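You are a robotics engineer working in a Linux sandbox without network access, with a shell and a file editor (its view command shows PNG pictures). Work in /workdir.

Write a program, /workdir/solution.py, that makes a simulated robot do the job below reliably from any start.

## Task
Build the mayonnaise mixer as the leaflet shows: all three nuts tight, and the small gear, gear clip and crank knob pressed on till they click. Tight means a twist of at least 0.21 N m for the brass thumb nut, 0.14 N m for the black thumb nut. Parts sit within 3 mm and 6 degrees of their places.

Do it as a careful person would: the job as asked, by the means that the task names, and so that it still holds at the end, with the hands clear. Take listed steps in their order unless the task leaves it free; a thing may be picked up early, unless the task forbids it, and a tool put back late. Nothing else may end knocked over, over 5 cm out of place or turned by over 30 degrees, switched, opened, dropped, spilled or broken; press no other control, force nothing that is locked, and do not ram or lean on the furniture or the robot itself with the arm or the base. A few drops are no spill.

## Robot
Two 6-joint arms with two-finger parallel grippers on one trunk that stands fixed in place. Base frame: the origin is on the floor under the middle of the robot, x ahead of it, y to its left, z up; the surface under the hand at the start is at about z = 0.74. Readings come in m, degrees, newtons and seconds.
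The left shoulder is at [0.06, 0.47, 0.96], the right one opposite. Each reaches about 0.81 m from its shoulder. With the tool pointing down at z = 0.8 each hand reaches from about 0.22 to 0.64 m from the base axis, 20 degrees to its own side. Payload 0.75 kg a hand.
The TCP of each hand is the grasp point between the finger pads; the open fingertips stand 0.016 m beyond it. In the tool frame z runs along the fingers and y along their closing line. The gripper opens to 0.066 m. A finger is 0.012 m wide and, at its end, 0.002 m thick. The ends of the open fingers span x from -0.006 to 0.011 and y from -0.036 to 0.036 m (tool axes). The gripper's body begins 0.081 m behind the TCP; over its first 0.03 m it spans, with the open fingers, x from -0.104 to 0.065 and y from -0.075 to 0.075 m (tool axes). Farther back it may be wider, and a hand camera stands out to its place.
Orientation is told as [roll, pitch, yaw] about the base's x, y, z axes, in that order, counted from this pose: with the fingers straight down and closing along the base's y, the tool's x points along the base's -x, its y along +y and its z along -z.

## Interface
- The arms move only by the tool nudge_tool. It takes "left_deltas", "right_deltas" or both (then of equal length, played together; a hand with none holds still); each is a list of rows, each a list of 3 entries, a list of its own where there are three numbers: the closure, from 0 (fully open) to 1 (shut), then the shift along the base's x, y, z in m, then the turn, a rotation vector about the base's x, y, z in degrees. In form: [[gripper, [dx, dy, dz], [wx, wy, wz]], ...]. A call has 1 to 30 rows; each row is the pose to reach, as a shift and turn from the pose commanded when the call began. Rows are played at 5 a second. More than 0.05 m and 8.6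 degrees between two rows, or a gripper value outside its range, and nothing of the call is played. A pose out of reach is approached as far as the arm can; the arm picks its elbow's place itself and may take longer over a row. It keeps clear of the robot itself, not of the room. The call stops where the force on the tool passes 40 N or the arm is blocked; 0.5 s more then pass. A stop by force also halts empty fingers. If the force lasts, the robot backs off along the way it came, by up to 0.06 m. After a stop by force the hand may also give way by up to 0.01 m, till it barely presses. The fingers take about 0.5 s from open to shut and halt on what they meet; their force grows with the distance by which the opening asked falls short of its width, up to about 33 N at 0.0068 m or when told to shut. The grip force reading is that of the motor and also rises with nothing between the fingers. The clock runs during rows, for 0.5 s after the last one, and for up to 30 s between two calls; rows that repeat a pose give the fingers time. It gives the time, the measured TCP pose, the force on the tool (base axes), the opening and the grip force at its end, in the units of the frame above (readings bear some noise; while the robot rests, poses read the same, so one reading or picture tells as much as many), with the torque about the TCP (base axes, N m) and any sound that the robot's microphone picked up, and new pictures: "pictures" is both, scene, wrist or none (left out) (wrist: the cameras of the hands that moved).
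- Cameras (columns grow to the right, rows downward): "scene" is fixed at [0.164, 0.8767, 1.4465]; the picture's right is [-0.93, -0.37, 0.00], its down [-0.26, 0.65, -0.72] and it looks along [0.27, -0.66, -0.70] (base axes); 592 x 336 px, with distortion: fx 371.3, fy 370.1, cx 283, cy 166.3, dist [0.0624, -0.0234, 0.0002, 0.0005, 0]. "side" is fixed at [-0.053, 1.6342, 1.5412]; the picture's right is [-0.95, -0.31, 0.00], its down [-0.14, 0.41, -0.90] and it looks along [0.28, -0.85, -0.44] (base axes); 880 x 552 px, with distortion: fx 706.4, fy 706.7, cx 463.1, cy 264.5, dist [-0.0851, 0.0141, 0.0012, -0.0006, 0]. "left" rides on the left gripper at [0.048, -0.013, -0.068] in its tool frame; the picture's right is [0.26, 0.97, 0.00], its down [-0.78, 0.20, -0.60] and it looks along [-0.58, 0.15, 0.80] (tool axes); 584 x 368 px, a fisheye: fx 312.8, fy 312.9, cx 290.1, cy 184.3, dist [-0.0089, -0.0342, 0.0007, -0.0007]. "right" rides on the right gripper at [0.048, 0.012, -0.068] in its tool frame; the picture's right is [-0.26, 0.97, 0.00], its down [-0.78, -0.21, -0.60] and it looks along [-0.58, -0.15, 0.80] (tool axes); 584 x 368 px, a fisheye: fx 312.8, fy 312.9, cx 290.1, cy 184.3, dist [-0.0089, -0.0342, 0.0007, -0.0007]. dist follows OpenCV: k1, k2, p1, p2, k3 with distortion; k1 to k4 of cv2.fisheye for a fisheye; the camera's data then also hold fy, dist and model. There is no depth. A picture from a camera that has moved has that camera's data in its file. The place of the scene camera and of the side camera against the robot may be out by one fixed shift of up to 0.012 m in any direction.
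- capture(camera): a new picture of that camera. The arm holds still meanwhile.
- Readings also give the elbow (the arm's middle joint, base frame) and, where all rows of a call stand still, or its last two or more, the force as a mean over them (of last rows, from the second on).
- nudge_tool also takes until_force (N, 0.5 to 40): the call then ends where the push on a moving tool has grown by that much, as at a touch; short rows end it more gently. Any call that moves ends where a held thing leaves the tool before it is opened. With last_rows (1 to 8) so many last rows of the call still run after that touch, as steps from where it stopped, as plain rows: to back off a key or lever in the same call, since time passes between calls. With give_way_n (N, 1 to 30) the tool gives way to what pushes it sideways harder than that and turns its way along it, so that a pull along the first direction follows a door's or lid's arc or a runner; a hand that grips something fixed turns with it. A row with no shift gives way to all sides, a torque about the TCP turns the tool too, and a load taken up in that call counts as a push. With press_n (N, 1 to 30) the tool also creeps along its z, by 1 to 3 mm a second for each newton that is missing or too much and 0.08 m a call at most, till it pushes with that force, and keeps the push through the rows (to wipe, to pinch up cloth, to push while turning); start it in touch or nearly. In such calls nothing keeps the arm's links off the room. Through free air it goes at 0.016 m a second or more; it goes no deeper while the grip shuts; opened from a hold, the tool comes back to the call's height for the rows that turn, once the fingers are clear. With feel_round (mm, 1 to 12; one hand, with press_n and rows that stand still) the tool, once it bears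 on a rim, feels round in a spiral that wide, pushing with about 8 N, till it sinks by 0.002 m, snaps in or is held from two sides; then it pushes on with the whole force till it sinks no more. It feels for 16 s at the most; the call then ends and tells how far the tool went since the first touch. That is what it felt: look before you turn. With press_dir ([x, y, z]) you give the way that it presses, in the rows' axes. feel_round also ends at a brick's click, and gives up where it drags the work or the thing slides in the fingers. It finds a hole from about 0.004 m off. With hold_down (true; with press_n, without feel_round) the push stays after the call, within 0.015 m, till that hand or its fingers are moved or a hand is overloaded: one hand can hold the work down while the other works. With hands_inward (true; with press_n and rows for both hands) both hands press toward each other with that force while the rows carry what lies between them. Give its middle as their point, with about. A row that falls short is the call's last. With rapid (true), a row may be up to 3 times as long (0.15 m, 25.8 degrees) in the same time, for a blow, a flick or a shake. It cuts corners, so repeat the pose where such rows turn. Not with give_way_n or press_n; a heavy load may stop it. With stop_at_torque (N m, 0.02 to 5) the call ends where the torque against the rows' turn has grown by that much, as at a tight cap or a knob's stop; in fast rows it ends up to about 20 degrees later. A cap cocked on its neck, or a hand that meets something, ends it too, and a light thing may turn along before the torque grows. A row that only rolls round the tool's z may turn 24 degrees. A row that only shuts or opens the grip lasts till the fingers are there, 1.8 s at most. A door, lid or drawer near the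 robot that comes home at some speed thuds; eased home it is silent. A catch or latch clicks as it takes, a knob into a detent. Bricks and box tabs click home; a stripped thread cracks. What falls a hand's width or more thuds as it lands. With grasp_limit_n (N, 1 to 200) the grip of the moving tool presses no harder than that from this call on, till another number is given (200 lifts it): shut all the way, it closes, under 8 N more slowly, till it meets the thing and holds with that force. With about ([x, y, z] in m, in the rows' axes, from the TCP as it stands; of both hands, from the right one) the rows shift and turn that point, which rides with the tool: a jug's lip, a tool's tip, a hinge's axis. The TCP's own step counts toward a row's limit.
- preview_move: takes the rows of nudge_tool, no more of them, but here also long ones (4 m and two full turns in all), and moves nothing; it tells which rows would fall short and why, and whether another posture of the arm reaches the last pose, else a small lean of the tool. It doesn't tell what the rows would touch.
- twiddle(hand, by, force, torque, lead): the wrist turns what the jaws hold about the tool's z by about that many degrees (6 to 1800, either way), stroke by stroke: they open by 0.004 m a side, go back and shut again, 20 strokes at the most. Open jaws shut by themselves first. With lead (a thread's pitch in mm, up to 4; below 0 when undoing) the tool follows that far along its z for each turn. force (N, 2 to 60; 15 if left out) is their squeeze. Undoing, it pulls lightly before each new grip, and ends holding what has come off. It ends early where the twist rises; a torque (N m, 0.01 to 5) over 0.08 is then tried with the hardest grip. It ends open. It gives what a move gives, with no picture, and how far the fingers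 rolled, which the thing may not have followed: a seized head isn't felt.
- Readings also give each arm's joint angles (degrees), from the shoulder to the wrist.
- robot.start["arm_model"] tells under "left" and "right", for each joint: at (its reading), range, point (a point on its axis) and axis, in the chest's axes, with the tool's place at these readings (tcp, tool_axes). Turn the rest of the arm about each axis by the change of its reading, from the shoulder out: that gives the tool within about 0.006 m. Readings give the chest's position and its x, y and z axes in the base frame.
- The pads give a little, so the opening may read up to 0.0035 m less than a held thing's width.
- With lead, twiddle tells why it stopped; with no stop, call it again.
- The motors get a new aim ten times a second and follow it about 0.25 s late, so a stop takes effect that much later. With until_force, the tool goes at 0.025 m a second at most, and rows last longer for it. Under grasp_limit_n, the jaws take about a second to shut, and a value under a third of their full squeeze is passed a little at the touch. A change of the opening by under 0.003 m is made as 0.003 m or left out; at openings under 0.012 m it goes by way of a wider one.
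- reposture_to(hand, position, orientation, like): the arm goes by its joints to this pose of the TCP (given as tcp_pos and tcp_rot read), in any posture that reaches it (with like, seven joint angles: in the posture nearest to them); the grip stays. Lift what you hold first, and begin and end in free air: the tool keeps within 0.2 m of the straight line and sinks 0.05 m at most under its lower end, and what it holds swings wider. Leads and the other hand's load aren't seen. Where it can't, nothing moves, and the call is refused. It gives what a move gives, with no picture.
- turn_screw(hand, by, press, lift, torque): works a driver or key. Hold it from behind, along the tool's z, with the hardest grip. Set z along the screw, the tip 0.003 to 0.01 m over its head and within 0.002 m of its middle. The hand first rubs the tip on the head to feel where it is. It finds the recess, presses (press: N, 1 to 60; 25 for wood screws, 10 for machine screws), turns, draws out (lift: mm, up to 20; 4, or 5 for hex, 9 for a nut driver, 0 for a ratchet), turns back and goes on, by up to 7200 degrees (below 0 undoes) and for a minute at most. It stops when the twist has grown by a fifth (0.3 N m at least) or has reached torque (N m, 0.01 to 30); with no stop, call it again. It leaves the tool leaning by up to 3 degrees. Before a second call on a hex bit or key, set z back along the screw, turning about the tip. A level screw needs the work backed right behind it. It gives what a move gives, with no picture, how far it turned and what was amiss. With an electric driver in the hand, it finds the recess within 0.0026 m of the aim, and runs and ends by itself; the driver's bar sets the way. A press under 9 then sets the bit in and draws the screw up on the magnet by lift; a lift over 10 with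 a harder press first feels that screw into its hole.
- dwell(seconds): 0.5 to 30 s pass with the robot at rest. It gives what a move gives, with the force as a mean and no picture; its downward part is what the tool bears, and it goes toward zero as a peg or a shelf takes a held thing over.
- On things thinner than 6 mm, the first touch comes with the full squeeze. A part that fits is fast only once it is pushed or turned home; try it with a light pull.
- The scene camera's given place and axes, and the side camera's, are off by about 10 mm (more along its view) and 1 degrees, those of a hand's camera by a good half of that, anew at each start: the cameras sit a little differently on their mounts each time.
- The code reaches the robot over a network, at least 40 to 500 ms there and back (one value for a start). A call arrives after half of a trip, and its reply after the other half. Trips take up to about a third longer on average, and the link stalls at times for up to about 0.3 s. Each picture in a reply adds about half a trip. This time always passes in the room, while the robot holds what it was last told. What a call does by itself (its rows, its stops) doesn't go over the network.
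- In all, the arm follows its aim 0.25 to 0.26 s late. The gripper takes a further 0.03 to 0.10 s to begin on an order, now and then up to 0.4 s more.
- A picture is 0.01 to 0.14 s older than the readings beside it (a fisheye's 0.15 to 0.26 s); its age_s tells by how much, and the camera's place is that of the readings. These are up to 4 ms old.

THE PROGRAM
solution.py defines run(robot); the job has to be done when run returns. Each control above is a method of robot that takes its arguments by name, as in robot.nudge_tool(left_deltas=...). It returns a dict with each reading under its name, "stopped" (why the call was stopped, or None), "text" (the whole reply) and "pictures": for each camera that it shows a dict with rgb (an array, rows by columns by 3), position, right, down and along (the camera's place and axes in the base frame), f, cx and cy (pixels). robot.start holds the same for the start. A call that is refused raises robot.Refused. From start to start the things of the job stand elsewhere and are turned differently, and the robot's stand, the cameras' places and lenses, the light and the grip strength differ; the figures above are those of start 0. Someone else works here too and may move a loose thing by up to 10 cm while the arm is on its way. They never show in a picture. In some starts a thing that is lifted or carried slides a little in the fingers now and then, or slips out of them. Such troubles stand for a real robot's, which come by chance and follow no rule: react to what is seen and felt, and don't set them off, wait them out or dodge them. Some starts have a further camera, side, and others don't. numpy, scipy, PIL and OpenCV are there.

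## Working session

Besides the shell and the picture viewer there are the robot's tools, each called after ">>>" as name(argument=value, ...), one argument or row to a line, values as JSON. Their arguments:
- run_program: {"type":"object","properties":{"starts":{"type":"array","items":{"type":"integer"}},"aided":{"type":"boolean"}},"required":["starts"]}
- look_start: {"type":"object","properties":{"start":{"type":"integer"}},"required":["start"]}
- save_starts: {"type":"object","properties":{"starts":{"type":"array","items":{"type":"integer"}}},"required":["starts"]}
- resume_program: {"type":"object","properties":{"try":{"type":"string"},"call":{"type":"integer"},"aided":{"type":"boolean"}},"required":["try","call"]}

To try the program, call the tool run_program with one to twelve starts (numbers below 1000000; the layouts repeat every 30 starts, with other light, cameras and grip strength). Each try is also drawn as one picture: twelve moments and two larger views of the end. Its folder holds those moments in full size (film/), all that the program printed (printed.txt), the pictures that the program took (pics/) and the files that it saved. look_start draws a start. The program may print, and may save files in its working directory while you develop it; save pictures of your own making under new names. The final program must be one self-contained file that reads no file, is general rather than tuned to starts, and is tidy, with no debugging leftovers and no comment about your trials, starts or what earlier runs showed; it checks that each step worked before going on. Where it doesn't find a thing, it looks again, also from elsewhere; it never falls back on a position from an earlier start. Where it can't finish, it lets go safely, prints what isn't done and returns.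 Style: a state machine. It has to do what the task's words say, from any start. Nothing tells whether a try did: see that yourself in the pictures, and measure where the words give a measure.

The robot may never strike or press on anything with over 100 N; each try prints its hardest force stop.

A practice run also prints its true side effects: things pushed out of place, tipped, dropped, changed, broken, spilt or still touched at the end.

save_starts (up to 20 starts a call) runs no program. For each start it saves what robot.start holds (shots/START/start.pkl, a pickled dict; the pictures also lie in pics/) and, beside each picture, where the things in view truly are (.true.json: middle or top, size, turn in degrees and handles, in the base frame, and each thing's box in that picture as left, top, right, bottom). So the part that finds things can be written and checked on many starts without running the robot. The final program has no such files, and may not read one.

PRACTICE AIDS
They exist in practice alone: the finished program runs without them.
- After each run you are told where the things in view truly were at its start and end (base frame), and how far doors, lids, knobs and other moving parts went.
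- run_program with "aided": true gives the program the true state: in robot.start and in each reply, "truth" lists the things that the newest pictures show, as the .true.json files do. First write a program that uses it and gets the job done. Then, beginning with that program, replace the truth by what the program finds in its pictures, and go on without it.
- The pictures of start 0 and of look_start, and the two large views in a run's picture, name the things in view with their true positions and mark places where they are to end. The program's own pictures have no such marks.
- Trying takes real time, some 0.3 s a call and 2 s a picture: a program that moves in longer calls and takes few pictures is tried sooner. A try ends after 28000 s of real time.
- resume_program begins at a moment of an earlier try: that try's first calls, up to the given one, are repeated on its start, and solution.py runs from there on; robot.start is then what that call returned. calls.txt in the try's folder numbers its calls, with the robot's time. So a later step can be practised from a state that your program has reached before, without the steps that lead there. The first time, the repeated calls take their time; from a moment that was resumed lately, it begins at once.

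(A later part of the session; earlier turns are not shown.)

>>> run_program(
  starts=[333,334,335,336,337,343,345,347,349,351,354,357],
  aided=true,
)

```text
start 333: the program ran to its end; ended at 1531 s after 622 calls; force stops 0; side effects: none; picture: runs/036_start333/film.png
truly, at the start (base frame, m): mixer jar middle [0.495, 0.182, 0.789], turned -6.0 degrees; beater middle [0.343, 0.159, 0.808], turned 159.0 degrees; splash collar middle [0.587, 0.34, 0.755], turned -80.0 degrees; gear deck middle [0.505, -0.302, 0.785], turned -90.0 degrees; middle gear middle [0.668, -0.434, 0.745], turned 31.0 degrees; large gear middle [0.349, -0.242, 0.763], turned -90.0 degrees; oil dripper middle [0.413, 0.408, 0.754], turned 10.0 degrees; drip needle middle [0.297, 0.279, 0.755], turned -116.0 degrees; lemon dripper middle [0.343, 0.365, 0.766], turned 131.0 degrees; drip needle middle [0.501, 0.392, 0.746], turned 41.0 degrees; brass thumb nut middle [0.299, -0.38, 0.759], turned -149.0 degrees; brass thumb nut middle [0.313, -0.163, 0.759], turned 83.0 degrees; small gear middle [0.545, -0.224, 0.762], turned -90.0 degrees; gear clip middle [0.356, -0.139, 0.759], turned 43.0 degrees; black thumb nut middle [0.34, -0.052, 0.759], turned -90.0 degrees; crank knob middle [0.376, 0.081, 0.762], turned -178.0 degrees
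truly, at the end (base frame, m): mixer jar middle [0.465, -0.051, 0.807], turned -85.0 degrees; beater middle [0.465, -0.051, 0.831], turned 87.0 degrees; splash collar middle [0.465, -0.05, 0.845], turned -156.0 degrees; gear deck middle [0.499, -0.052, 0.881], turned -90.0 degrees; middle gear middle [0.497, -0.052, 0.875], turned 40.0 degrees; large gear middle [0.558, -0.052, 0.881], turned -87.0 degrees; oil dripper middle [0.436, -0.027, 0.885], turned -49.0 degrees; drip needle middle [0.435, -0.076, 0.899], turned 30.0 degrees; lemon dripper middle [0.437, -0.076, 0.885], turned -16.0 degrees; drip needle middle [0.437, -0.026, 0.899], turned 120.0 degrees; brass thumb nut middle [0.45, -0.137, 0.877], turned -116.0 degrees; brass thumb nut middle [0.45, 0.033, 0.877], turned 107.0 degrees; small gear middle [0.464, -0.051, 0.881], turned -81.0 degrees; gear clip middle [0.403, -0.094, 0.777], turned -139.0 degrees; black thumb nut middle [0.359, 0.04, 0.759], turned 166.0 degrees; crank knob middle [0.587, -0.051, 0.906], turned 122.0 degrees
.shape, cup.place) for cup in self.things if 'dripper' in cup.part.name and self.deck.placed])
    ~~~~~~~~~^^^^^^^^^^^^^^^^^^^^^^^^^^^^^^^^^^^^^^^^^^^^^^^^^^^^^^^^^^^^^^^^^^^^^^^^^^^^^^^^^^^^^^^^^^^^^^^^^^^^^^^^^^^^^^^^^^^^^^^^^
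TypeError: Scene.find() takes 3 positional arguments but 4 were given

.shape, cup.place) for cup in self.things if 'dripper' in cup.part.name and self.deck.placed])
    ~~~~~~~~~^^^^^^^^^^^^^^^^^^^^^^^^^^^^^^^^^^^^^^^^^^^^^^^^^^^^^^^^^^^^^^^^^^^^^^^^^^^^^^^^^^^^^^^^^^^^^^^^^^^^^^^^^^^^^^^^^^^^^^^^^
TypeError: Scene.find() takes 3 positional arguments but 4 were given

Not done: ['clip', 'black nut']

start 334: the program ran to its end; ended at 1364 s after 484 calls; force stops 0; side effects: none; picture: runs/036_start334/film.png
truly, at the start (base frame, m): mixer jar middle [0.575, 0.138, 0.789], turned -90.0 degrees; beater middle [0.436, 0.147, 0.808], turned -76.0 degrees; splash collar middle [0.619, 0.291, 0.759], turned 38.0 degrees; gear deck middle [0.554, -0.302, 0.785], turned -90.0 degrees; middle gear middle [0.648, -0.304, 0.757], turned 45.0 degrees; large gear middle [0.399, -0.242, 0.763], turned -90.0 degrees; oil dripper middle [0.481, 0.339, 0.778], turned -15.0 degrees; drip needle middle [0.358, 0.209, 0.758], turned -25.0 degrees; lemon dripper middle [0.388, 0.369, 0.766], turned 117.0 degrees; drip needle middle [0.365, 0.324, 0.758], turned -17.0 degrees; brass thumb nut middle [0.369, -0.318, 0.759], turned 17.0 degrees; brass thumb nut middle [0.518, -0.439, 0.759], turned 115.0 degrees; small gear middle [0.667, -0.155, 0.75], turned 16.0 degrees; gear clip middle [0.41, -0.093, 0.759], turned 75.0 degrees; black thumb nut middle [0.39, -0.052, 0.759], turned -90.0 degrees; crank knob middle [0.418, 0.023, 0.763], turned 16.0 degrees
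truly, at the end (base frame, m): mixer jar middle [0.516, -0.052, 0.807], turned -89.0 degrees; beater middle [0.515, -0.052, 0.831], turned 20.0 degrees; splash collar middle [0.516, -0.053, 0.845], turned -35.0 degrees; gear deck middle [0.549, -0.053, 0.881], turned -90.0 degrees; middle gear middle [0.547, -0.052, 0.875], turned 40.0 degrees; large gear middle [0.608, -0.053, 0.881], turned -90.0 degrees; oil dripper middle [0.487, -0.029, 0.885], turned -119.0 degrees; drip needle middle [0.485, -0.075, 0.899], turned 50.0 degrees; lemon dripper middle [0.486, -0.077, 0.885], turned 159.0 degrees; drip needle middle [0.487, -0.027, 0.899], turned 61.0 degrees; brass thumb nut middle [0.389, -0.391, 0.759], turned 16.0 degrees; brass thumb nut middle [0.5, -0.137, 0.877], turned 134.0 degrees; small gear middle [0.515, -0.052, 0.881], turned 24.0 degrees; gear clip middle [0.426, -0.066, 0.759], turned 88.0 degrees; black thumb nut middle [0.406, 0.004, 0.759], turned 46.0 degrees; crank knob middle [0.637, -0.053, 0.906], turned 12.0 degrees
.shape, cup.place) for cup in self.things if 'dripper' in cup.part.name and self.deck.placed])
    ~~~~~~~~~^^^^^^^^^^^^^^^^^^^^^^^^^^^^^^^^^^^^^^^^^^^^^^^^^^^^^^^^^^^^^^^^^^^^^^^^^^^^^^^^^^^^^^^^^^^^^^^^^^^^^^^^^^^^^^^^^^^^^^^^^
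TypeError: Scene.find() takes 3 positional arguments but 4 were given

.shape, cup.place) for cup in self.things if 'dripper' in cup.part.name and self.deck.placed])
    ~~~~~~~~~^^^^^^^^^^^^^^^^^^^^^^^^^^^^^^^^^^^^^^^^^^^^^^^^^^^^^^^^^^^^^^^^^^^^^^^^^^^^^^^^^^^^^^^^^^^^^^^^^^^^^^^^^^^^^^^^^^^^^^^^^
TypeError: Scene.find() takes 3 positional arguments but 4 were given

.shape, cup.place) for cup in self.things if 'dripper' in cup.part.name and self.deck.placed])
    ~~~~~~~~~^^^^^^^^^^^^^^^^^^^^^^^^^^^^^^^^^^^^^^^^^^^^^^^^^^^^^^^^^^^^^^^^^^^^^^^^^^^^^^^^^^^^^^^^^^^^^^^^^^^^^^^^^^^^^^^^^^^^^^^^^
TypeError: Scene.find() takes 3 positional arguments but 4 were given

Not done: ['brass nut', 'clip', 'black nut']

start 335: the program ran to its end; ended at 1625 s after 580 calls; force stops 0; side effects: none; picture: runs/036_start335/film.png
truly, at the start (base frame, m): mixer jar middle [0.525, 0.088, 0.789], turned -90.0 degrees; beater middle [0.385, 0.078, 0.808], turned -90.0 degrees; splash collar middle [0.56, 0.225, 0.759], turned -89.0 degrees; gear deck middle [0.505, -0.352, 0.785], turned -90.0 degrees; middle gear middle [0.561, -0.513, 0.753], turned -67.0 degrees; large gear middle [0.349, -0.292, 0.763], turned -90.0 degrees; oil dripper middle [0.41, 0.173, 0.779], turned -90.0 degrees; drip needle middle [0.31, 0.155, 0.758], turned -145.0 degrees; lemon dripper middle [0.417, 0.32, 0.766], turned -17.0 degrees; drip needle middle [0.606, 0.4, 0.746], turned 98.0 degrees; brass thumb nut middle [0.47, -0.485, 0.759], turned -143.0 degrees; brass thumb nut middle [0.415, -0.51, 0.753], turned -7.0 degrees; small gear middle [0.613, -0.145, 0.75], turned 156.0 degrees; gear clip middle [0.34, -0.167, 0.759], turned -90.0 degrees; black thumb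 nut middle [0.339, -0.069, 0.759], turned 109.0 degrees; crank knob middle [0.351, 0.012, 0.763], turned 70.0 degrees
truly, at the end (base frame, m): mixer jar middle [0.442, -0.076, 0.807], turned -73.0 degrees; beater middle [0.443, -0.076, 0.831], turned -103.0 degrees; splash collar middle [0.442, -0.076, 0.845], turned -175.0 degrees; gear deck middle [0.477, -0.076, 0.881], turned -89.0 degrees; middle gear middle [0.475, -0.076, 0.875], turned -62.0 degrees; large gear middle [0.535, -0.074, 0.881], turned -90.0 degrees; oil dripper middle [0.413, -0.053, 0.885], turned -30.0 degrees; drip needle middle [0.285, 0.176, 0.758], turned -144.0 degrees; lemon dripper middle [0.415, -0.101, 0.885], turned 9.0 degrees; drip needle middle [0.414, -0.054, 0.899], turned 107.0 degrees; brass thumb nut middle [0.454, -0.46, 0.759], turned -146.0 degrees; brass thumb nut middle [0.429, -0.161, 0.877], turned 86.0 degrees; small gear middle [0.594, -0.096, 0.752], turned -170.0 degrees; gear clip middle [0.475, -0.076, 0.888], turned -14.0 degrees; black thumb nut middle [0.536, -0.074, 0.9], turned 151.0 degrees; crank knob middle [0.564, -0.074, 0.906], turned -139.0 degrees
.shape, cup.place) for cup in self.things if 'dripper' in cup.part.name and self.deck.placed])
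    ~~~~~~~~~^^^^^^^^^^^^^^^^^^^^^^^^^^^^^^^^^^^^^^^^^^^^^^^^^^^^^^^^^^^^^^^^^^^^^^^^^^^^^^^^^^^^^^^^^^^^^^^^^^^^^^^^^^^^^^^^^^^^^^^^^
TypeError: Scene.find() takes 3 positional arguments but 4 were given

.shape, cup.place) for cup in self.things if 'dripper' in cup.part.name and self.deck.placed])
    ~~~~~~~~~^^^^^^^^^^^^^^^^^^^^^^^^^^^^^^^^^^^^^^^^^^^^^^^^^^^^^^^^^^^^^^^^^^^^^^^^^^^^^^^^^^^^^^^^^^^^^^^^^^^^^^^^^^^^^^^^^^^^^^^^^
TypeError: Scene.find() takes 3 positional arguments but 4 were given

.shape, cup.place) for cup in self.things if 'dripper' in cup.part.name and self.deck.placed])
    ~~~~~~~~~^^^^^^^^^^^^^^^^^^^^^^^^^^^^^^^^^^^^^^^^^^^^^^^^^^^^^^^^^^^^^^^^^^^^^^^^^^^^^^^^^^^^^^^^^^^^^^^^^^^^^^^^^^^^^^^^^^^^^^^^^
TypeError: Scene.find() takes 3 positional arguments but 4 were given

Not done: ['brass nut', 'small gear', 'needle']

start 336: the program ran to its end; ended at 1915 s after 703 calls; force stops 0; side effects: none; picture: runs/036_start336/film.png
truly, at the start (base frame, m): mixer jar middle [0.525, 0.088, 0.789], turned -90.0 degrees; beater middle [0.337, 0.089, 0.808], turned 66.0 degrees; splash collar middle [0.549, 0.226, 0.759], turned 86.0 degrees; gear deck middle [0.505, -0.352, 0.785], turned -90.0 degrees; middle gear middle [0.721, -0.383, 0.745], turned -5.0 degrees; large gear middle [0.334, -0.264, 0.763], turned -1.0 degrees; oil dripper middle [0.312, 0.232, 0.778], turned -36.0 degrees; drip needle middle [0.38, 0.206, 0.758], turned 162.0 degrees; lemon dripper middle [0.333, 0.284, 0.778], turned 87.0 degrees; drip needle middle [0.314, 0.165, 0.758], turned -118.0 degrees; brass thumb nut middle [0.334, -0.432, 0.759], turned -91.0 degrees; brass thumb nut middle [0.356, -0.511, 0.753], turned -67.0 degrees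; small gear middle [0.624, -0.365, 0.75], turned -25.0 degrees; gear clip middle [0.367, -0.155, 0.759], turned -157.0 degrees; black thumb nut middle [0.34, -0.102, 0.759], turned -90.0 degrees; crank knob middle [0.34, -0.037, 0.781], turned -90.0 degrees
truly, at the end (base frame, m): mixer jar middle [0.464, -0.101, 0.807], turned -134.0 degrees; beater middle [0.464, -0.101, 0.831], turned 15.0 degrees; splash collar middle [0.462, -0.101, 0.845], turned -1.0 degrees; gear deck middle [0.498, -0.102, 0.881], turned -90.0 degrees; middle gear middle [0.496, -0.101, 0.875], turned 7.0 degrees; large gear middle [0.557, -0.102, 0.881], turned -96.0 degrees; oil dripper middle [0.33, 0.116, 0.767], turned 13.0 degrees; drip needle middle [0.449, -0.097, 0.875], turned 4.0 degrees; lemon dripper middle [0.436, -0.126, 0.885], turned -62.0 degrees; drip needle middle [0.314, 0.165, 0.758], turned -118.0 degrees; brass thumb nut middle [0.449, -0.016, 0.877], turned -172.0 degrees; brass thumb nut middle [0.449, -0.186, 0.877], turned 36.0 degrees; small gear middle [0.53, -0.16, 0.78], turned 6.0 degrees; gear clip middle [0.497, -0.102, 0.888], turned -82.0 degrees; black thumb nut middle [0.557, -0.102, 0.9], turned -31.0 degrees; crank knob middle [0.586, -0.105, 0.906], turned -62.0 degrees
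.shape, cup.place) for cup in self.things if 'dripper' in cup.part.name and self.deck.placed])
    ~~~~~~~~~^^^^^^^^^^^^^^^^^^^^^^^^^^^^^^^^^^^^^^^^^^^^^^^^^^^^^^^^^^^^^^^^^^^^^^^^^^^^^^^^^^^^^^^^^^^^^^^^^^^^^^^^^^^^^^^^^^^^^^^^^
TypeError: Scene.find() takes 3 positional arguments but 4 were given

.shape, cup.place) for cup in self.things if 'dripper' in cup.part.name and self.deck.placed])
    ~~~~~~~~~^^^^^^^^^^^^^^^^^^^^^^^^^^^^^^^^^^^^^^^^^^^^^^^^^^^^^^^^^^^^^^^^^^^^^^^^^^^^^^^^^^^^^^^^^^^^^^^^^^^^^^^^^^^^^^^^^^^^^^^^^
TypeError: Scene.find() takes 3 positional arguments but 4 were given

.shape, cup.place) for cup in self.things if 'dripper' in cup.part.name and self.deck.placed])
    ~~~~~~~~~^^^^^^^^^^^^^^^^^^^^^^^^^^^^^^^^^^^^^^^^^^^^^^^^^^^^^^^^^^^^^^^^^^^^^^^^^^^^^^^^^^^^^^^^^^^^^^^^^^^^^^^^^^^^^^^^^^^^^^^^^
TypeError: Scene.find() takes 3 positional arguments but 4 were given

.shape, cup.place) for cup in self.things if 'dripper' in cup.part.name and self.deck.placed])
    ~~~~~~~~~^^^^^^^^^^^^^^^^^^^^^^^^^^^^^^^^^^^^^^^^^^^^^^^^^^^^^^^^^^^^^^^^^^^^^^^^^^^^^^^^^^^^^^^^^^^^^^^^^^^^^^^^^^^^^^^^^^^^^^^^^
TypeError: Scene.find() takes 3 positional arguments but 4 were given

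.shape, cup.place) for cup in self.things if 'dripper' in cup.part.name and self.deck.placed])
    ~~~~~~~~~^^^^^^^^^^^^^^^^^^^^^^^^^^^^^^^^^^^^^^^^^^^^^^^^^^^^^^^^^^^^^^^^^^^^^^^^^^^^^^^^^^^^^^^^^^^^^^^^^^^^^^^^^^^^^^^^^^^^^^^^^
TypeError: Scene.find() takes 3 positional arguments but 4 were given

Not done: ['needle', 'needle', 'small gear', 'oil dripper', 'oil dripper', 'oil dripper']

start 337: the program ran to its end; ended at 1536 s after 641 calls; force stops 0; side effects: none; picture: runs/036_start337/film.png
truly, at the start (base frame, m): mixer jar middle [0.575, 0.188, 0.789], turned -90.0 degrees; beater middle [0.375, 0.151, 0.808], turned -66.0 degrees; splash collar middle [0.56, 0.316, 0.759], turned 1.0 degrees; gear deck middle [0.555, -0.252, 0.785], turned -90.0 degrees; middle gear middle [0.611, -0.304, 0.757], turned 99.0 degrees; large gear middle [0.42, -0.194, 0.763], turned 0.0 degrees; oil dripper middle [0.46, 0.422, 0.766], turned -148.0 degrees; drip needle middle [0.466, 0.285, 0.758], turned -113.0 degrees; lemon dripper middle [0.421, 0.271, 0.778], turned 75.0 degrees; drip needle middle [0.347, 0.4, 0.754], turned 20.0 degrees; brass thumb nut middle [0.346, -0.084, 0.759], turned -53.0 degrees; brass thumb nut middle [0.367, -0.412, 0.75], turned 159.0 degrees; small gear middle [0.595, -0.174, 0.762], turned -90.0 degrees; gear clip middle [0.413, -0.089, 0.759], turned 5.0 degrees; black thumb nut middle [0.407, -0.041, 0.759], turned -150.0 degrees; crank knob middle [0.407, 0.075, 0.762], turned 148.0 degrees
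truly, at the end (base frame, m): mixer jar middle [0.496, 0.027, 0.807], turned -133.0 degrees; beater middle [0.497, 0.028, 0.831], turned 16.0 degrees; splash collar middle [0.497, 0.028, 0.845], turned 28.0 degrees; gear deck middle [0.531, 0.029, 0.881], turned -89.0 degrees; middle gear middle [0.53, 0.03, 0.875], turned 41.0 degrees; large gear middle [0.59, 0.03, 0.881], turned -90.0 degrees; oil dripper middle [0.469, 0.052, 0.885], turned -97.0 degrees; drip needle middle [0.468, 0.006, 0.899], turned 96.0 degrees; lemon dripper middle [0.469, 0.005, 0.885], turned 125.0 degrees; drip needle middle [0.468, 0.054, 0.899], turned 14.0 degrees; brass thumb nut middle [0.48, 0.113, 0.877], turned -53.0 degrees; brass thumb nut middle [0.483, -0.057, 0.877], turned -71.0 degrees; small gear middle [0.696, -0.249, 0.752], turned -19.0 degrees; gear clip middle [0.53, 0.029, 0.888], turned 6.0 degrees; black thumb nut middle [0.463, -0.023, 0.877], turned -166.0 degrees; crank knob middle [0.619, 0.03, 0.906], turned 82.0 degrees
.shape, cup.place) for cup in self.things if 'dripper' in cup.part.name and self.deck.placed])
    ~~~~~~~~~^^^^^^^^^^^^^^^^^^^^^^^^^^^^^^^^^^^^^^^^^^^^^^^^^^^^^^^^^^^^^^^^^^^^^^^^^^^^^^^^^^^^^^^^^^^^^^^^^^^^^^^^^^^^^^^^^^^^^^^^^
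TypeError: Scene.find() takes 3 positional arguments but 4 were given

.shape, cup.place) for cup in self.things if 'dripper' in cup.part.name and self.deck.placed])
    ~~~~~~~~~^^^^^^^^^^^^^^^^^^^^^^^^^^^^^^^^^^^^^^^^^^^^^^^^^^^^^^^^^^^^^^^^^^^^^^^^^^^^^^^^^^^^^^^^^^^^^^^^^^^^^^^^^^^^^^^^^^^^^^^^^
TypeError: Scene.find() takes 3 positional arguments but 4 were given

Not done: ['small gear', 'black nut']

start 343: the program ran to its end; ended at 1383 s after 582 calls; force stops 0; side effects: none; picture: runs/036_start343/film.png
truly, at the start (base frame, m): mixer jar middle [0.575, 0.138, 0.789], turned -90.0 degrees; beater middle [0.429, 0.105, 0.808], turned -173.0 degrees; splash collar middle [0.62, 0.283, 0.759], turned 179.0 degrees; gear deck middle [0.555, -0.302, 0.785], turned -90.0 degrees; middle gear middle [0.663, -0.362, 0.751], turned -47.0 degrees; large gear middle [0.399, -0.242, 0.763], turned -90.0 degrees; oil dripper middle [0.415, 0.387, 0.766], turned -100.0 degrees; drip needle middle [0.504, 0.291, 0.758], turned -116.0 degrees; lemon dripper middle [0.492, 0.385, 0.766], turned -44.0 degrees; drip needle middle [0.439, 0.297, 0.758], turned 152.0 degrees; brass thumb nut middle [0.357, -0.14, 0.759], turned 73.0 degrees; brass thumb nut middle [0.438, -0.353, 0.759], turned -7.0 degrees; small gear middle [0.595, -0.224, 0.762], turned -90.0 degrees; gear clip middle [0.393, -0.094, 0.759], turned -173.0 degrees; black thumb nut middle [0.39, -0.052, 0.759], turned -90.0 degrees; crank knob middle [0.392, 0.001, 0.762], turned 91.0 degrees
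truly, at the end (base frame, m): mixer jar middle [0.512, -0.05, 0.807], turned -90.0 degrees; beater middle [0.513, -0.05, 0.831], turned 137.0 degrees; splash collar middle [0.513, -0.051, 0.845], turned 92.0 degrees; gear deck middle [0.548, -0.05, 0.881], turned -90.0 degrees; middle gear middle [0.546, -0.049, 0.875], turned -25.0 degrees; large gear middle [0.607, -0.05, 0.881], turned -91.0 degrees; oil dripper middle [0.486, -0.027, 0.885], turned 125.0 degrees; drip needle middle [0.574, 0.018, 0.776], turned -144.0 degrees; lemon dripper middle [0.486, -0.074, 0.885], turned -10.0 degrees; drip needle middle [0.486, -0.025, 0.899], turned 17.0 degrees; brass thumb nut middle [0.499, 0.034, 0.877], turned 90.0 degrees; brass thumb nut middle [0.498, -0.136, 0.877], turned -31.0 degrees; small gear middle [0.513, -0.05, 0.881], turned -83.0 degrees; gear clip middle [0.547, -0.05, 0.888], turned -128.0 degrees; black thumb nut middle [0.482, 0.278, 0.766], turned 164.0 degrees; crank knob middle [0.636, -0.05, 0.906], turned -125.0 degrees
.shape, cup.place) for cup in self.things if 'dripper' in cup.part.name and self.deck.placed])
    ~~~~~~~~~^^^^^^^^^^^^^^^^^^^^^^^^^^^^^^^^^^^^^^^^^^^^^^^^^^^^^^^^^^^^^^^^^^^^^^^^^^^^^^^^^^^^^^^^^^^^^^^^^^^^^^^^^^^^^^^^^^^^^^^^^
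TypeError: Scene.find() takes 3 positional arguments but 4 were given

.shape, cup.place) for cup in self.things if 'dripper' in cup.part.name and self.deck.placed])
    ~~~~~~~~~^^^^^^^^^^^^^^^^^^^^^^^^^^^^^^^^^^^^^^^^^^^^^^^^^^^^^^^^^^^^^^^^^^^^^^^^^^^^^^^^^^^^^^^^^^^^^^^^^^^^^^^^^^^^^^^^^^^^^^^^^
TypeError: Scene.find() takes 3 positional arguments but 4 were given

Not done: ['black nut', 'needle']

start 345: the program ran to its end; ended at 1523 s after 599 calls; force stops 0; side effects: none; picture: runs/036_start345/film.png
truly, at the start (base frame, m): mixer jar middle [0.536, 0.142, 0.789], turned -90.0 degrees; beater middle [0.375, 0.109, 0.808], turned 97.0 degrees; splash collar middle [0.536, 0.33, 0.759], turned 51.0 degrees; gear deck middle [0.505, -0.302, 0.785], turned -90.0 degrees; middle gear middle [0.598, -0.403, 0.756], turned -112.0 degrees; large gear middle [0.349, -0.242, 0.763], turned -90.0 degrees; oil dripper middle [0.306, 0.315, 0.778], turned -66.0 degrees; drip needle middle [0.448, 0.216, 0.758], turned 94.0 degrees; lemon dripper middle [0.393, 0.259, 0.778], turned 170.0 degrees; drip needle middle [0.306, 0.237, 0.758], turned 11.0 degrees; brass thumb nut middle [0.464, -0.438, 0.759], turned 146.0 degrees; brass thumb nut middle [0.373, -0.46, 0.753], turned 153.0 degrees; small gear middle [0.545, -0.224, 0.762], turned -90.0 degrees; gear clip middle [0.34, -0.117, 0.759], turned -90.0 degrees; black thumb nut middle [0.34, -0.052, 0.759], turned -90.0 degrees; crank knob middle [0.34, 0.013, 0.781], turned -90.0 degrees
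truly, at the end (base frame, m): mixer jar middle [0.465, -0.051, 0.807], turned -134.0 degrees; beater middle [0.465, -0.051, 0.831], turned 76.0 degrees; splash collar middle [0.466, -0.051, 0.845], turned 65.0 degrees; gear deck middle [0.5, -0.051, 0.881], turned -90.0 degrees; middle gear middle [0.499, -0.051, 0.875], turned -100.0 degrees; large gear middle [0.56, -0.051, 0.881], turned -100.0 degrees; oil dripper middle [0.437, -0.028, 0.885], turned 11.0 degrees; drip needle middle [0.436, -0.029, 0.899], turned -28.0 degrees; lemon dripper middle [0.439, -0.076, 0.885], turned 38.0 degrees; drip needle middle [0.438, -0.075, 0.899], turned 46.0 degrees; brass thumb nut middle [0.45, 0.033, 0.877], turned 41.0 degrees; brass thumb nut middle [0.451, -0.137, 0.877], turned 151.0 degrees; small gear middle [0.551, -0.117, 0.782], turned -144.0 degrees; gear clip middle [0.499, -0.051, 0.888], turned -28.0 degrees; black thumb nut middle [0.272, -0.15, 0.747], turned 148.0 degrees; crank knob middle [0.588, -0.056, 0.906], turned -49.0 degrees
.shape, cup.place) for cup in self.things if 'dripper' in cup.part.name and self.deck.placed])
    ~~~~~~~~~^^^^^^^^^^^^^^^^^^^^^^^^^^^^^^^^^^^^^^^^^^^^^^^^^^^^^^^^^^^^^^^^^^^^^^^^^^^^^^^^^^^^^^^^^^^^^^^^^^^^^^^^^^^^^^^^^^^^^^^^^
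TypeError: Scene.find() takes 3 positional arguments but 4 were given

.shape, cup.place) for cup in self.things if 'dripper' in cup.part.name and self.deck.placed])
    ~~~~~~~~~^^^^^^^^^^^^^^^^^^^^^^^^^^^^^^^^^^^^^^^^^^^^^^^^^^^^^^^^^^^^^^^^^^^^^^^^^^^^^^^^^^^^^^^^^^^^^^^^^^^^^^^^^^^^^^^^^^^^^^^^^
TypeError: Scene.find() takes 3 positional arguments but 4 were given

Not done: ['small gear', 'black nut']

start 347: the program ran to its end; ended at 1476 s after 599 calls; force stops 0; side effects: none; picture: runs/036_start347/film.png
truly, at the start (base frame, m): mixer jar middle [0.525, 0.188, 0.789], turned -90.0 degrees; beater middle [0.371, 0.182, 0.808], turned 159.0 degrees; splash collar middle [0.557, 0.372, 0.759], turned 155.0 degrees; gear deck middle [0.505, -0.252, 0.785], turned -90.0 degrees; middle gear middle [0.559, -0.307, 0.757], turned 95.0 degrees; large gear middle [0.343, -0.256, 0.763], turned 81.0 degrees; oil dripper middle [0.41, 0.273, 0.779], turned -90.0 degrees; drip needle middle [0.432, 0.375, 0.758], turned 41.0 degrees; lemon dripper middle [0.315, 0.385, 0.778], turned 21.0 degrees; drip needle middle [0.329, 0.295, 0.758], turned 105.0 degrees; brass thumb nut middle [0.371, -0.351, 0.759], turned -178.0 degrees; brass thumb nut middle [0.312, -0.399, 0.759], turned 95.0 degrees; small gear middle [0.53, -0.4, 0.762], turned 120.0 degrees; gear clip middle [0.344, -0.09, 0.759], turned -46.0 degrees; black thumb nut middle [0.34, -0.002, 0.759], turned -90.0 degrees; crank knob middle [0.34, 0.063, 0.781], turned -90.0 degrees
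truly, at the end (base frame, m): mixer jar middle [0.466, -0.008, 0.807], turned -137.0 degrees; beater middle [0.466, -0.008, 0.831], turned 73.0 degrees; splash collar middle [0.465, -0.008, 0.845], turned 152.0 degrees; gear deck middle [0.501, -0.01, 0.881], turned -93.0 degrees; middle gear middle [0.499, -0.01, 0.875], turned 53.0 degrees; large gear middle [0.348, -0.314, 0.763], turned 82.0 degrees; oil dripper middle [0.439, 0.016, 0.885], turned 177.0 degrees; drip needle middle [0.439, 0.018, 0.899], turned -18.0 degrees; lemon dripper middle [0.438, -0.031, 0.885], turned 86.0 degrees; drip needle middle [0.436, -0.032, 0.899], turned 56.0 degrees; brass thumb nut middle [0.964, -0.661, 0.755], turned -127.0 degrees; brass thumb nut middle [0.446, -0.092, 0.877], turned 47.0 degrees; small gear middle [0.428, -0.18, 0.764], turned -94.0 degrees; gear clip middle [0.499, -0.01, 0.888], turned -33.0 degrees; black thumb nut middle [0.56, -0.013, 0.9], turned -48.0 degrees; crank knob middle [0.663, 0.061, 0.75], turned 55.0 degrees
.shape, cup.place) for cup in self.things if 'dripper' in cup.part.name and self.deck.placed])
    ~~~~~~~~~^^^^^^^^^^^^^^^^^^^^^^^^^^^^^^^^^^^^^^^^^^^^^^^^^^^^^^^^^^^^^^^^^^^^^^^^^^^^^^^^^^^^^^^^^^^^^^^^^^^^^^^^^^^^^^^^^^^^^^^^^
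TypeError: Scene.find() takes 3 positional arguments but 4 were given

.shape, cup.place) for cup in self.things if 'dripper' in cup.part.name and self.deck.placed])
    ~~~~~~~~~^^^^^^^^^^^^^^^^^^^^^^^^^^^^^^^^^^^^^^^^^^^^^^^^^^^^^^^^^^^^^^^^^^^^^^^^^^^^^^^^^^^^^^^^^^^^^^^^^^^^^^^^^^^^^^^^^^^^^^^^^
TypeError: Scene.find() takes 3 positional arguments but 4 were given

.shape, cup.place) for cup in self.things if 'dripper' in cup.part.name and self.deck.placed])
    ~~~~~~~~~^^^^^^^^^^^^^^^^^^^^^^^^^^^^^^^^^^^^^^^^^^^^^^^^^^^^^^^^^^^^^^^^^^^^^^^^^^^^^^^^^^^^^^^^^^^^^^^^^^^^^^^^^^^^^^^^^^^^^^^^^
TypeError: Scene.find() takes 3 positional arguments but 4 were given

.shape, cup.place) for cup in self.things if 'dripper' in cup.part.name and self.deck.placed])
    ~~~~~~~~~^^^^^^^^^^^^^^^^^^^^^^^^^^^^^^^^^^^^^^^^^^^^^^^^^^^^^^^^^^^^^^^^^^^^^^^^^^^^^^^^^^^^^^^^^^^^^^^^^^^^^^^^^^^^^^^^^^^^^^^^^
TypeError: Scene.find() takes 3 positional arguments but 4 were given

Not done: ['brass nut', 'small gear', 'large gear', 'knob']

start 349: the program ran to its end; ended at 1200 s after 511 calls; force stops 0; side effects: mixer wheel nut on the floor; picture: runs/036_start349/film.png
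truly, at the start (base frame, m): mixer jar middle [0.525, 0.138, 0.789], turned -90.0 degrees; beater middle [0.324, 0.109, 0.808], turned 4.0 degrees; splash collar middle [0.531, 0.365, 0.756], turned 122.0 degrees; gear deck middle [0.505, -0.302, 0.785], turned -90.0 degrees; middle gear middle [0.575, -0.493, 0.745], turned -27.0 degrees; large gear middle [0.366, -0.248, 0.763], turned -93.0 degrees; oil dripper middle [0.587, 0.227, 0.778], turned -141.0 degrees; drip needle middle [0.323, 0.349, 0.754], turned -32.0 degrees; lemon dripper middle [0.37, 0.273, 0.767], turned -168.0 degrees; drip needle middle [0.31, 0.226, 0.758], turned 168.0 degrees; brass thumb nut middle [0.353, -0.327, 0.759], turned -124.0 degrees; brass thumb nut middle [0.317, -0.45, 0.759], turned -75.0 degrees; small gear middle [0.62, -0.245, 0.75], turned -3.0 degrees; gear clip middle [0.367, -0.127, 0.759], turned 110.0 degrees; black thumb nut middle [0.34, -0.052, 0.759], turned -90.0 degrees; crank knob middle [0.341, 0.044, 0.762], turned 70.0 degrees
truly, at the end (base frame, m): mixer jar middle [0.463, -0.052, 0.807], turned -135.0 degrees; beater middle [0.464, -0.051, 0.831], turned -58.0 degrees; splash collar middle [0.464, -0.052, 0.845], turned 15.0 degrees; gear deck middle [0.499, -0.051, 0.881], turned -90.0 degrees; middle gear middle [0.497, -0.05, 0.875], turned 37.0 degrees; large gear middle [0.559, -0.051, 0.881], turned -99.0 degrees; oil dripper middle [0.437, -0.027, 0.885], turned 158.0 degrees; drip needle middle [0.437, -0.029, 0.899], turned 74.0 degrees; lemon dripper middle [0.437, -0.074, 0.885], turned 77.0 degrees; drip needle middle [0.438, -0.076, 0.899], turned 77.0 degrees; brass thumb nut middle [0.45, 0.033, 0.877], turned 141.0 degrees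; brass thumb nut middle [0.492, -0.191, 0.759], turned -114.0 degrees; small gear middle [0.464, -0.051, 0.881], turned 6.0 degrees; gear clip middle [0.498, -0.051, 0.888], turned -174.0 degrees; black thumb nut middle [-0.779, 1.497, 0.007], turned 108.0 degrees; crank knob middle [0.588, -0.055, 0.906], turned -130.0 degrees
.shape, cup.place) for cup in self.things if 'dripper' in cup.part.name and self.deck.placed])
    ~~~~~~~~~^^^^^^^^^^^^^^^^^^^^^^^^^^^^^^^^^^^^^^^^^^^^^^^^^^^^^^^^^^^^^^^^^^^^^^^^^^^^^^^^^^^^^^^^^^^^^^^^^^^^^^^^^^^^^^^^^^^^^^^^^
TypeError: Scene.find() takes 3 positional arguments but 4 were given

.shape, cup.place) for cup in self.things if 'dripper' in cup.part.name and self.deck.placed])
    ~~~~~~~~~^^^^^^^^^^^^^^^^^^^^^^^^^^^^^^^^^^^^^^^^^^^^^^^^^^^^^^^^^^^^^^^^^^^^^^^^^^^^^^^^^^^^^^^^^^^^^^^^^^^^^^^^^^^^^^^^^^^^^^^^^
TypeError: Scene.find() takes 3 positional arguments but 4 were given

Not done: ['brass nut', 'black nut']

start 351: the program ran to its end; ended at 1635 s after 595 calls; force stops 0; side effects: mixer wheel nut on the floor; picture: runs/036_start351/film.png
truly, at the start (base frame, m): mixer jar middle [0.525, -0.012, 0.789], turned -90.0 degrees; beater middle [0.328, -0.016, 0.808], turned 67.0 degrees; splash collar middle [0.549, 0.173, 0.759], turned 69.0 degrees; gear deck middle [0.505, -0.452, 0.785], turned -90.0 degrees; middle gear middle [0.666, -0.519, 0.745], turned -156.0 degrees; large gear middle [0.349, -0.392, 0.763], turned -90.0 degrees; oil dripper middle [0.381, 0.229, 0.766], turned 173.0 degrees; drip needle middle [0.367, 0.093, 0.758], turned 178.0 degrees; lemon dripper middle [0.433, 0.238, 0.766], turned 111.0 degrees; drip needle middle [0.336, 0.089, 0.758], turned 138.0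 degrees; brass thumb nut middle [0.316, -0.494, 0.759], turned -86.0 degrees; brass thumb nut middle [0.322, -0.309, 0.759], turned 64.0 degrees; small gear middle [0.614, -0.16, 0.75], turned 78.0 degrees; gear clip middle [0.35, -0.24, 0.759], turned -14.0 degrees; black thumb nut middle [0.348, -0.188, 0.759], turned 39.0 degrees; crank knob middle [0.34, -0.137, 0.781], turned -90.0 degrees
truly, at the end (base frame, m): mixer jar middle [0.442, -0.225, 0.807], turned -80.0 degrees; beater middle [0.442, -0.225, 0.831], turned 53.0 degrees; splash collar middle [0.443, -0.225, 0.845], turned 51.0 degrees; gear deck middle [0.476, -0.229, 0.881], turned -95.0 degrees; middle gear middle [0.475, -0.23, 0.875], turned -157.0 degrees; large gear middle [0.535, -0.234, 0.881], turned -95.0 degrees; oil dripper middle [0.416, -0.2, 0.885], turned 123.0 degrees; drip needle middle [0.356, 0.079, 0.758], turned 178.0 degrees; lemon dripper middle [0.412, -0.247, 0.885], turned 45.0 degrees; drip needle middle [0.417, -0.199, 0.899], turned 32.0 degrees; brass thumb nut middle [0.42, -0.309, 0.877], turned -80.0 degrees; brass thumb nut middle [0.434, -0.14, 0.877], turned 125.0 degrees; small gear middle [0.442, -0.225, 0.881], turned 100.0 degrees; gear clip middle [0.473, -0.228, 0.89], turned 158.0 degrees; black thumb nut middle [0.748, 1.499, 0.014], turned -152.0 degrees; crank knob middle [0.564, -0.237, 0.906], turned -110.0 degrees
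.shape, cup.place) for cup in self.things if 'dripper' in cup.part.name and self.deck.placed])
    ~~~~~~~~~^^^^^^^^^^^^^^^^^^^^^^^^^^^^^^^^^^^^^^^^^^^^^^^^^^^^^^^^^^^^^^^^^^^^^^^^^^^^^^^^^^^^^^^^^^^^^^^^^^^^^^^^^^^^^^^^^^^^^^^^^
TypeError: Scene.find() takes 3 positional arguments but 4 were given

.shape, cup.place) for cup in self.things if 'dripper' in cup.part.name and self.deck.placed])
    ~~~~~~~~~^^^^^^^^^^^^^^^^^^^^^^^^^^^^^^^^^^^^^^^^^^^^^^^^^^^^^^^^^^^^^^^^^^^^^^^^^^^^^^^^^^^^^^^^^^^^^^^^^^^^^^^^^^^^^^^^^^^^^^^^^
TypeError: Scene.find() takes 3 positional arguments but 4 were given

.shape, cup.place) for cup in self.things if 'dripper' in cup.part.name and self.deck.placed])
    ~~~~~~~~~^^^^^^^^^^^^^^^^^^^^^^^^^^^^^^^^^^^^^^^^^^^^^^^^^^^^^^^^^^^^^^^^^^^^^^^^^^^^^^^^^^^^^^^^^^^^^^^^^^^^^^^^^^^^^^^^^^^^^^^^^
TypeError: Scene.find() takes 3 positional arguments but 4 were given

Not done: ['clip', 'black nut', 'needle']

start 354: the program ran to its end; ended at 1072 s after 439 calls; force stops 0; side effects: none; picture: runs/036_start354/film.png
truly, at the start (base frame, m): mixer jar middle [0.65, 0.232, 0.789], turned -157.0 degrees; beater middle [0.512, 0.195, 0.808], turned -172.0 degrees; splash collar middle [0.666, 0.421, 0.754], turned -55.0 degrees; gear deck middle [0.605, -0.252, 0.785], turned -90.0 degrees; middle gear middle [0.758, -0.357, 0.745], turned -50.0 degrees; large gear middle [0.449, -0.192, 0.763], turned -90.0 degrees; oil dripper middle [0.498, 0.467, 0.754], turned -16.0 degrees; drip needle middle [0.414, 0.388, 0.756], turned -16.0 degrees; lemon dripper middle [0.421, 0.298, 0.778], turned -9.0 degrees; drip needle middle [0.539, 0.395, 0.758], turned -93.0 degrees; brass thumb nut middle [0.511, -0.39,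 0.759], turned -149.0 degrees; brass thumb nut middle [0.406, -0.283, 0.759], turned -7.0 degrees; small gear middle [0.621, -0.386, 0.762], turned 24.0 degrees; gear clip middle [0.44, -0.067, 0.759], turned -90.0 degrees; black thumb nut middle [0.44, -0.002, 0.759], turned -90.0 degrees; crank knob middle [0.44, 0.063, 0.781], turned -90.0 degrees
truly, at the end (base frame, m): mixer jar middle [0.564, -0.001, 0.807], turned -139.0 degrees; beater middle [0.564, -0.001, 0.831], turned -124.0 degrees; splash collar middle [0.563, -0.001, 0.845], turned -129.0 degrees; gear deck middle [0.599, 0.0, 0.881], turned -90.0 degrees; middle gear middle [0.598, 0.0, 0.875], turned -53.0 degrees; large gear middle [0.449, -0.191, 0.763], turned -90.0 degrees; oil dripper middle [0.498, 0.467, 0.754], turned -16.0 degrees; drip needle middle [0.414, 0.389, 0.756], turned -16.0 degrees; lemon dripper middle [0.421, 0.299, 0.778], turned -9.0 degrees; drip needle middle [0.539, 0.394, 0.758], turned -93.0 degrees; brass thumb nut middle [0.549, -0.33, 0.759], turned -134.0 degrees; brass thumb nut middle [0.55, 0.085, 0.877], turned 79.0 degrees; small gear middle [0.564, 0.0, 0.881], turned 99.0 degrees; gear clip middle [0.47, -0.075, 0.76], turned -154.0 degrees; black thumb nut middle [0.451, 0.212, 0.765], turned 119.0 degrees; crank knob middle [0.44, 0.064, 0.781], turned -90.0 degrees
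.shape, cup.place) for cup in self.things if 'dripper' in cup.part.name and self.deck.placed])
    ~~~~~~~~~^^^^^^^^^^^^^^^^^^^^^^^^^^^^^^^^^^^^^^^^^^^^^^^^^^^^^^^^^^^^^^^^^^^^^^^^^^^^^^^^^^^^^^^^^^^^^^^^^^^^^^^^^^^^^^^^^^^^^^^^^
TypeError: Scene.find() takes 3 positional arguments but 4 were given

.shape, cup.place) for cup in self.things if 'dripper' in cup.part.name and self.deck.placed])
    ~~~~~~~~~^^^^^^^^^^^^^^^^^^^^^^^^^^^^^^^^^^^^^^^^^^^^^^^^^^^^^^^^^^^^^^^^^^^^^^^^^^^^^^^^^^^^^^^^^^^^^^^^^^^^^^^^^^^^^^^^^^^^^^^^^
TypeError: Scene.find() takes 3 positional arguments but 4 were given

.shape, cup.place) for cup in self.things if 'dripper' in cup.part.name and self.deck.placed])
    ~~~~~~~~~^^^^^^^^^^^^^^^^^^^^^^^^^^^^^^^^^^^^^^^^^^^^^^^^^^^^^^^^^^^^^^^^^^^^^^^^^^^^^^^^^^^^^^^^^^^^^^^^^^^^^^^^^^^^^^^^^^^^^^^^^
TypeError: Scene.find() takes 3 positional arguments but 4 were given

.shape, cup.place) for cup in self.things if 'dripper' in cup.part.name and self.deck.placed])
    ~~~~~~~~~^^^^^^^^^^^^^^^^^^^^^^^^^^^^^^^^^^^^^^^^^^^^^^^^^^^^^^^^^^^^^^^^^^^^^^^^^^^^^^^^^^^^^^^^^^^^^^^^^^^^^^^^^^^^^^^^^^^^^^^^^
TypeError: Scene.find() takes 3 positional arguments but 4 were given

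.shape, cup.place) for cup in self.things if 'dripper' in cup.part.name and self.deck.placed])
    ~~~~~~~~~^^^^^^^^^^^^^^^^^^^^^^^^^^^^^^^^^^^^^^^^^^^^^^^^^^^^^^^^^^^^^^^^^^^^^^^^^^^^^^^^^^^^^^^^^^^^^^^^^^^^^^^^^^^^^^^^^^^^^^^^^
TypeError: Scene.find() takes 3 positional arguments but 4 were given

Not done: ['knob', 'oil dripper', 'lemon dripper', 'needle', 'needle', 'brass nut', 'clip', 'large gear', 'black nut']

start 357: the program ran to its end; ended at 1376 s after 587 calls; force stops 1, the hardest at 40 N; side effects: none; picture: runs/036_start357/film.png
truly, at the start (base frame, m): mixer jar middle [0.509, 0.154, 0.789], turned -39.0 degrees; beater middle [0.335, 0.128, 0.808], turned -90.0 degrees; splash collar middle [0.475, 0.356, 0.757], turned -8.0 degrees; gear deck middle [0.455, -0.302, 0.785], turned -90.0 degrees; middle gear middle [0.496, -0.254, 0.757], turned -79.0 degrees; large gear middle [0.271, -0.319, 0.763], turned -96.0 degrees; oil dripper middle [0.298, 0.325, 0.778], turned 173.0 degrees; drip needle middle [0.444, 0.25, 0.758], turned 176.0 degrees; lemon dripper middle [0.386, 0.277, 0.766], turned -24.0 degrees; drip needle middle [0.231, 0.372, 0.77], turned 31.0 degrees; brass thumb nut middle [0.336, -0.447, 0.759], turned -1.0 degrees; brass thumb nut middle [0.407, -0.46, 0.754], turned -27.0 degrees; small gear middle [0.576, -0.315, 0.75], turned -123.0 degrees; gear clip middle [0.306, -0.137, 0.759], turned -106.0 degrees; black thumb nut middle [0.29, -0.052, 0.759], turned -90.0 degrees; crank knob middle [0.29, 0.013, 0.781], turned -90.0 degrees
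truly, at the end (base frame, m): mixer jar middle [0.416, -0.053, 0.807], turned -106.0 degrees; beater middle [0.416, -0.053, 0.831], turned -152.0 degrees; splash collar middle [0.544, 0.314, 0.756], turned -7.0 degrees; gear deck middle [0.45, -0.053, 0.881], turned -90.0 degrees; middle gear middle [0.448, -0.053, 0.875], turned -57.0 degrees; large gear middle [0.509, -0.052, 0.881], turned -92.0 degrees; oil dripper middle [0.387, -0.028, 0.885], turned 51.0 degrees; drip needle middle [0.386, -0.075, 0.899], turned 2.0 degrees; lemon dripper middle [0.387, -0.076, 0.885], turned 140.0 degrees; drip needle middle [0.387, -0.027, 0.899], turned 106.0 degrees; brass thumb nut middle [0.741, -0.783, 0.747], turned -158.0 degrees; brass thumb nut middle [0.4, -0.137, 0.877], turned 78.0 degrees; small gear middle [0.416, -0.053, 0.881], turned -76.0 degrees; gear clip middle [0.449, -0.053, 0.888], turned -43.0 degrees; black thumb nut middle [0.509, -0.053, 0.9], turned -23.0 degrees; crank knob middle [0.324, 0.026, 0.772], turned -92.0 degrees
.shape, cup.place) for cup in self.things if 'dripper' in cup.part.name and self.deck.placed])
    ~~~~~~~~~^^^^^^^^^^^^^^^^^^^^^^^^^^^^^^^^^^^^^^^^^^^^^^^^^^^^^^^^^^^^^^^^^^^^^^^^^^^^^^^^^^^^^^^^^^^^^^^^^^^^^^^^^^^^^^^^^^^^^^^^^
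TypeError: Scene.find() takes 3 positional arguments but 4 were given

.shape, cup.place) for cup in self.things if 'dripper' in cup.part.name and self.deck.placed])
    ~~~~~~~~~^^^^^^^^^^^^^^^^^^^^^^^^^^^^^^^^^^^^^^^^^^^^^^^^^^^^^^^^^^^^^^^^^^^^^^^^^^^^^^^^^^^^^^^^^^^^^^^^^^^^^^^^^^^^^^^^^^^^^^^^^
TypeError: Scene.find() takes 3 positional arguments but 4 were given

.shape, cup.place) for cup in self.things if 'dripper' in cup.part.name and self.deck.placed])
    ~~~~~~~~~^^^^^^^^^^^^^^^^^^^^^^^^^^^^^^^^^^^^^^^^^^^^^^^^^^^^^^^^^^^^^^^^^^^^^^^^^^^^^^^^^^^^^^^^^^^^^^^^^^^^^^^^^^^^^^^^^^^^^^^^^
TypeError: Scene.find() takes 3 positional arguments but 4 were given

Not done: ['collar', 'brass nut', 'knob']
```

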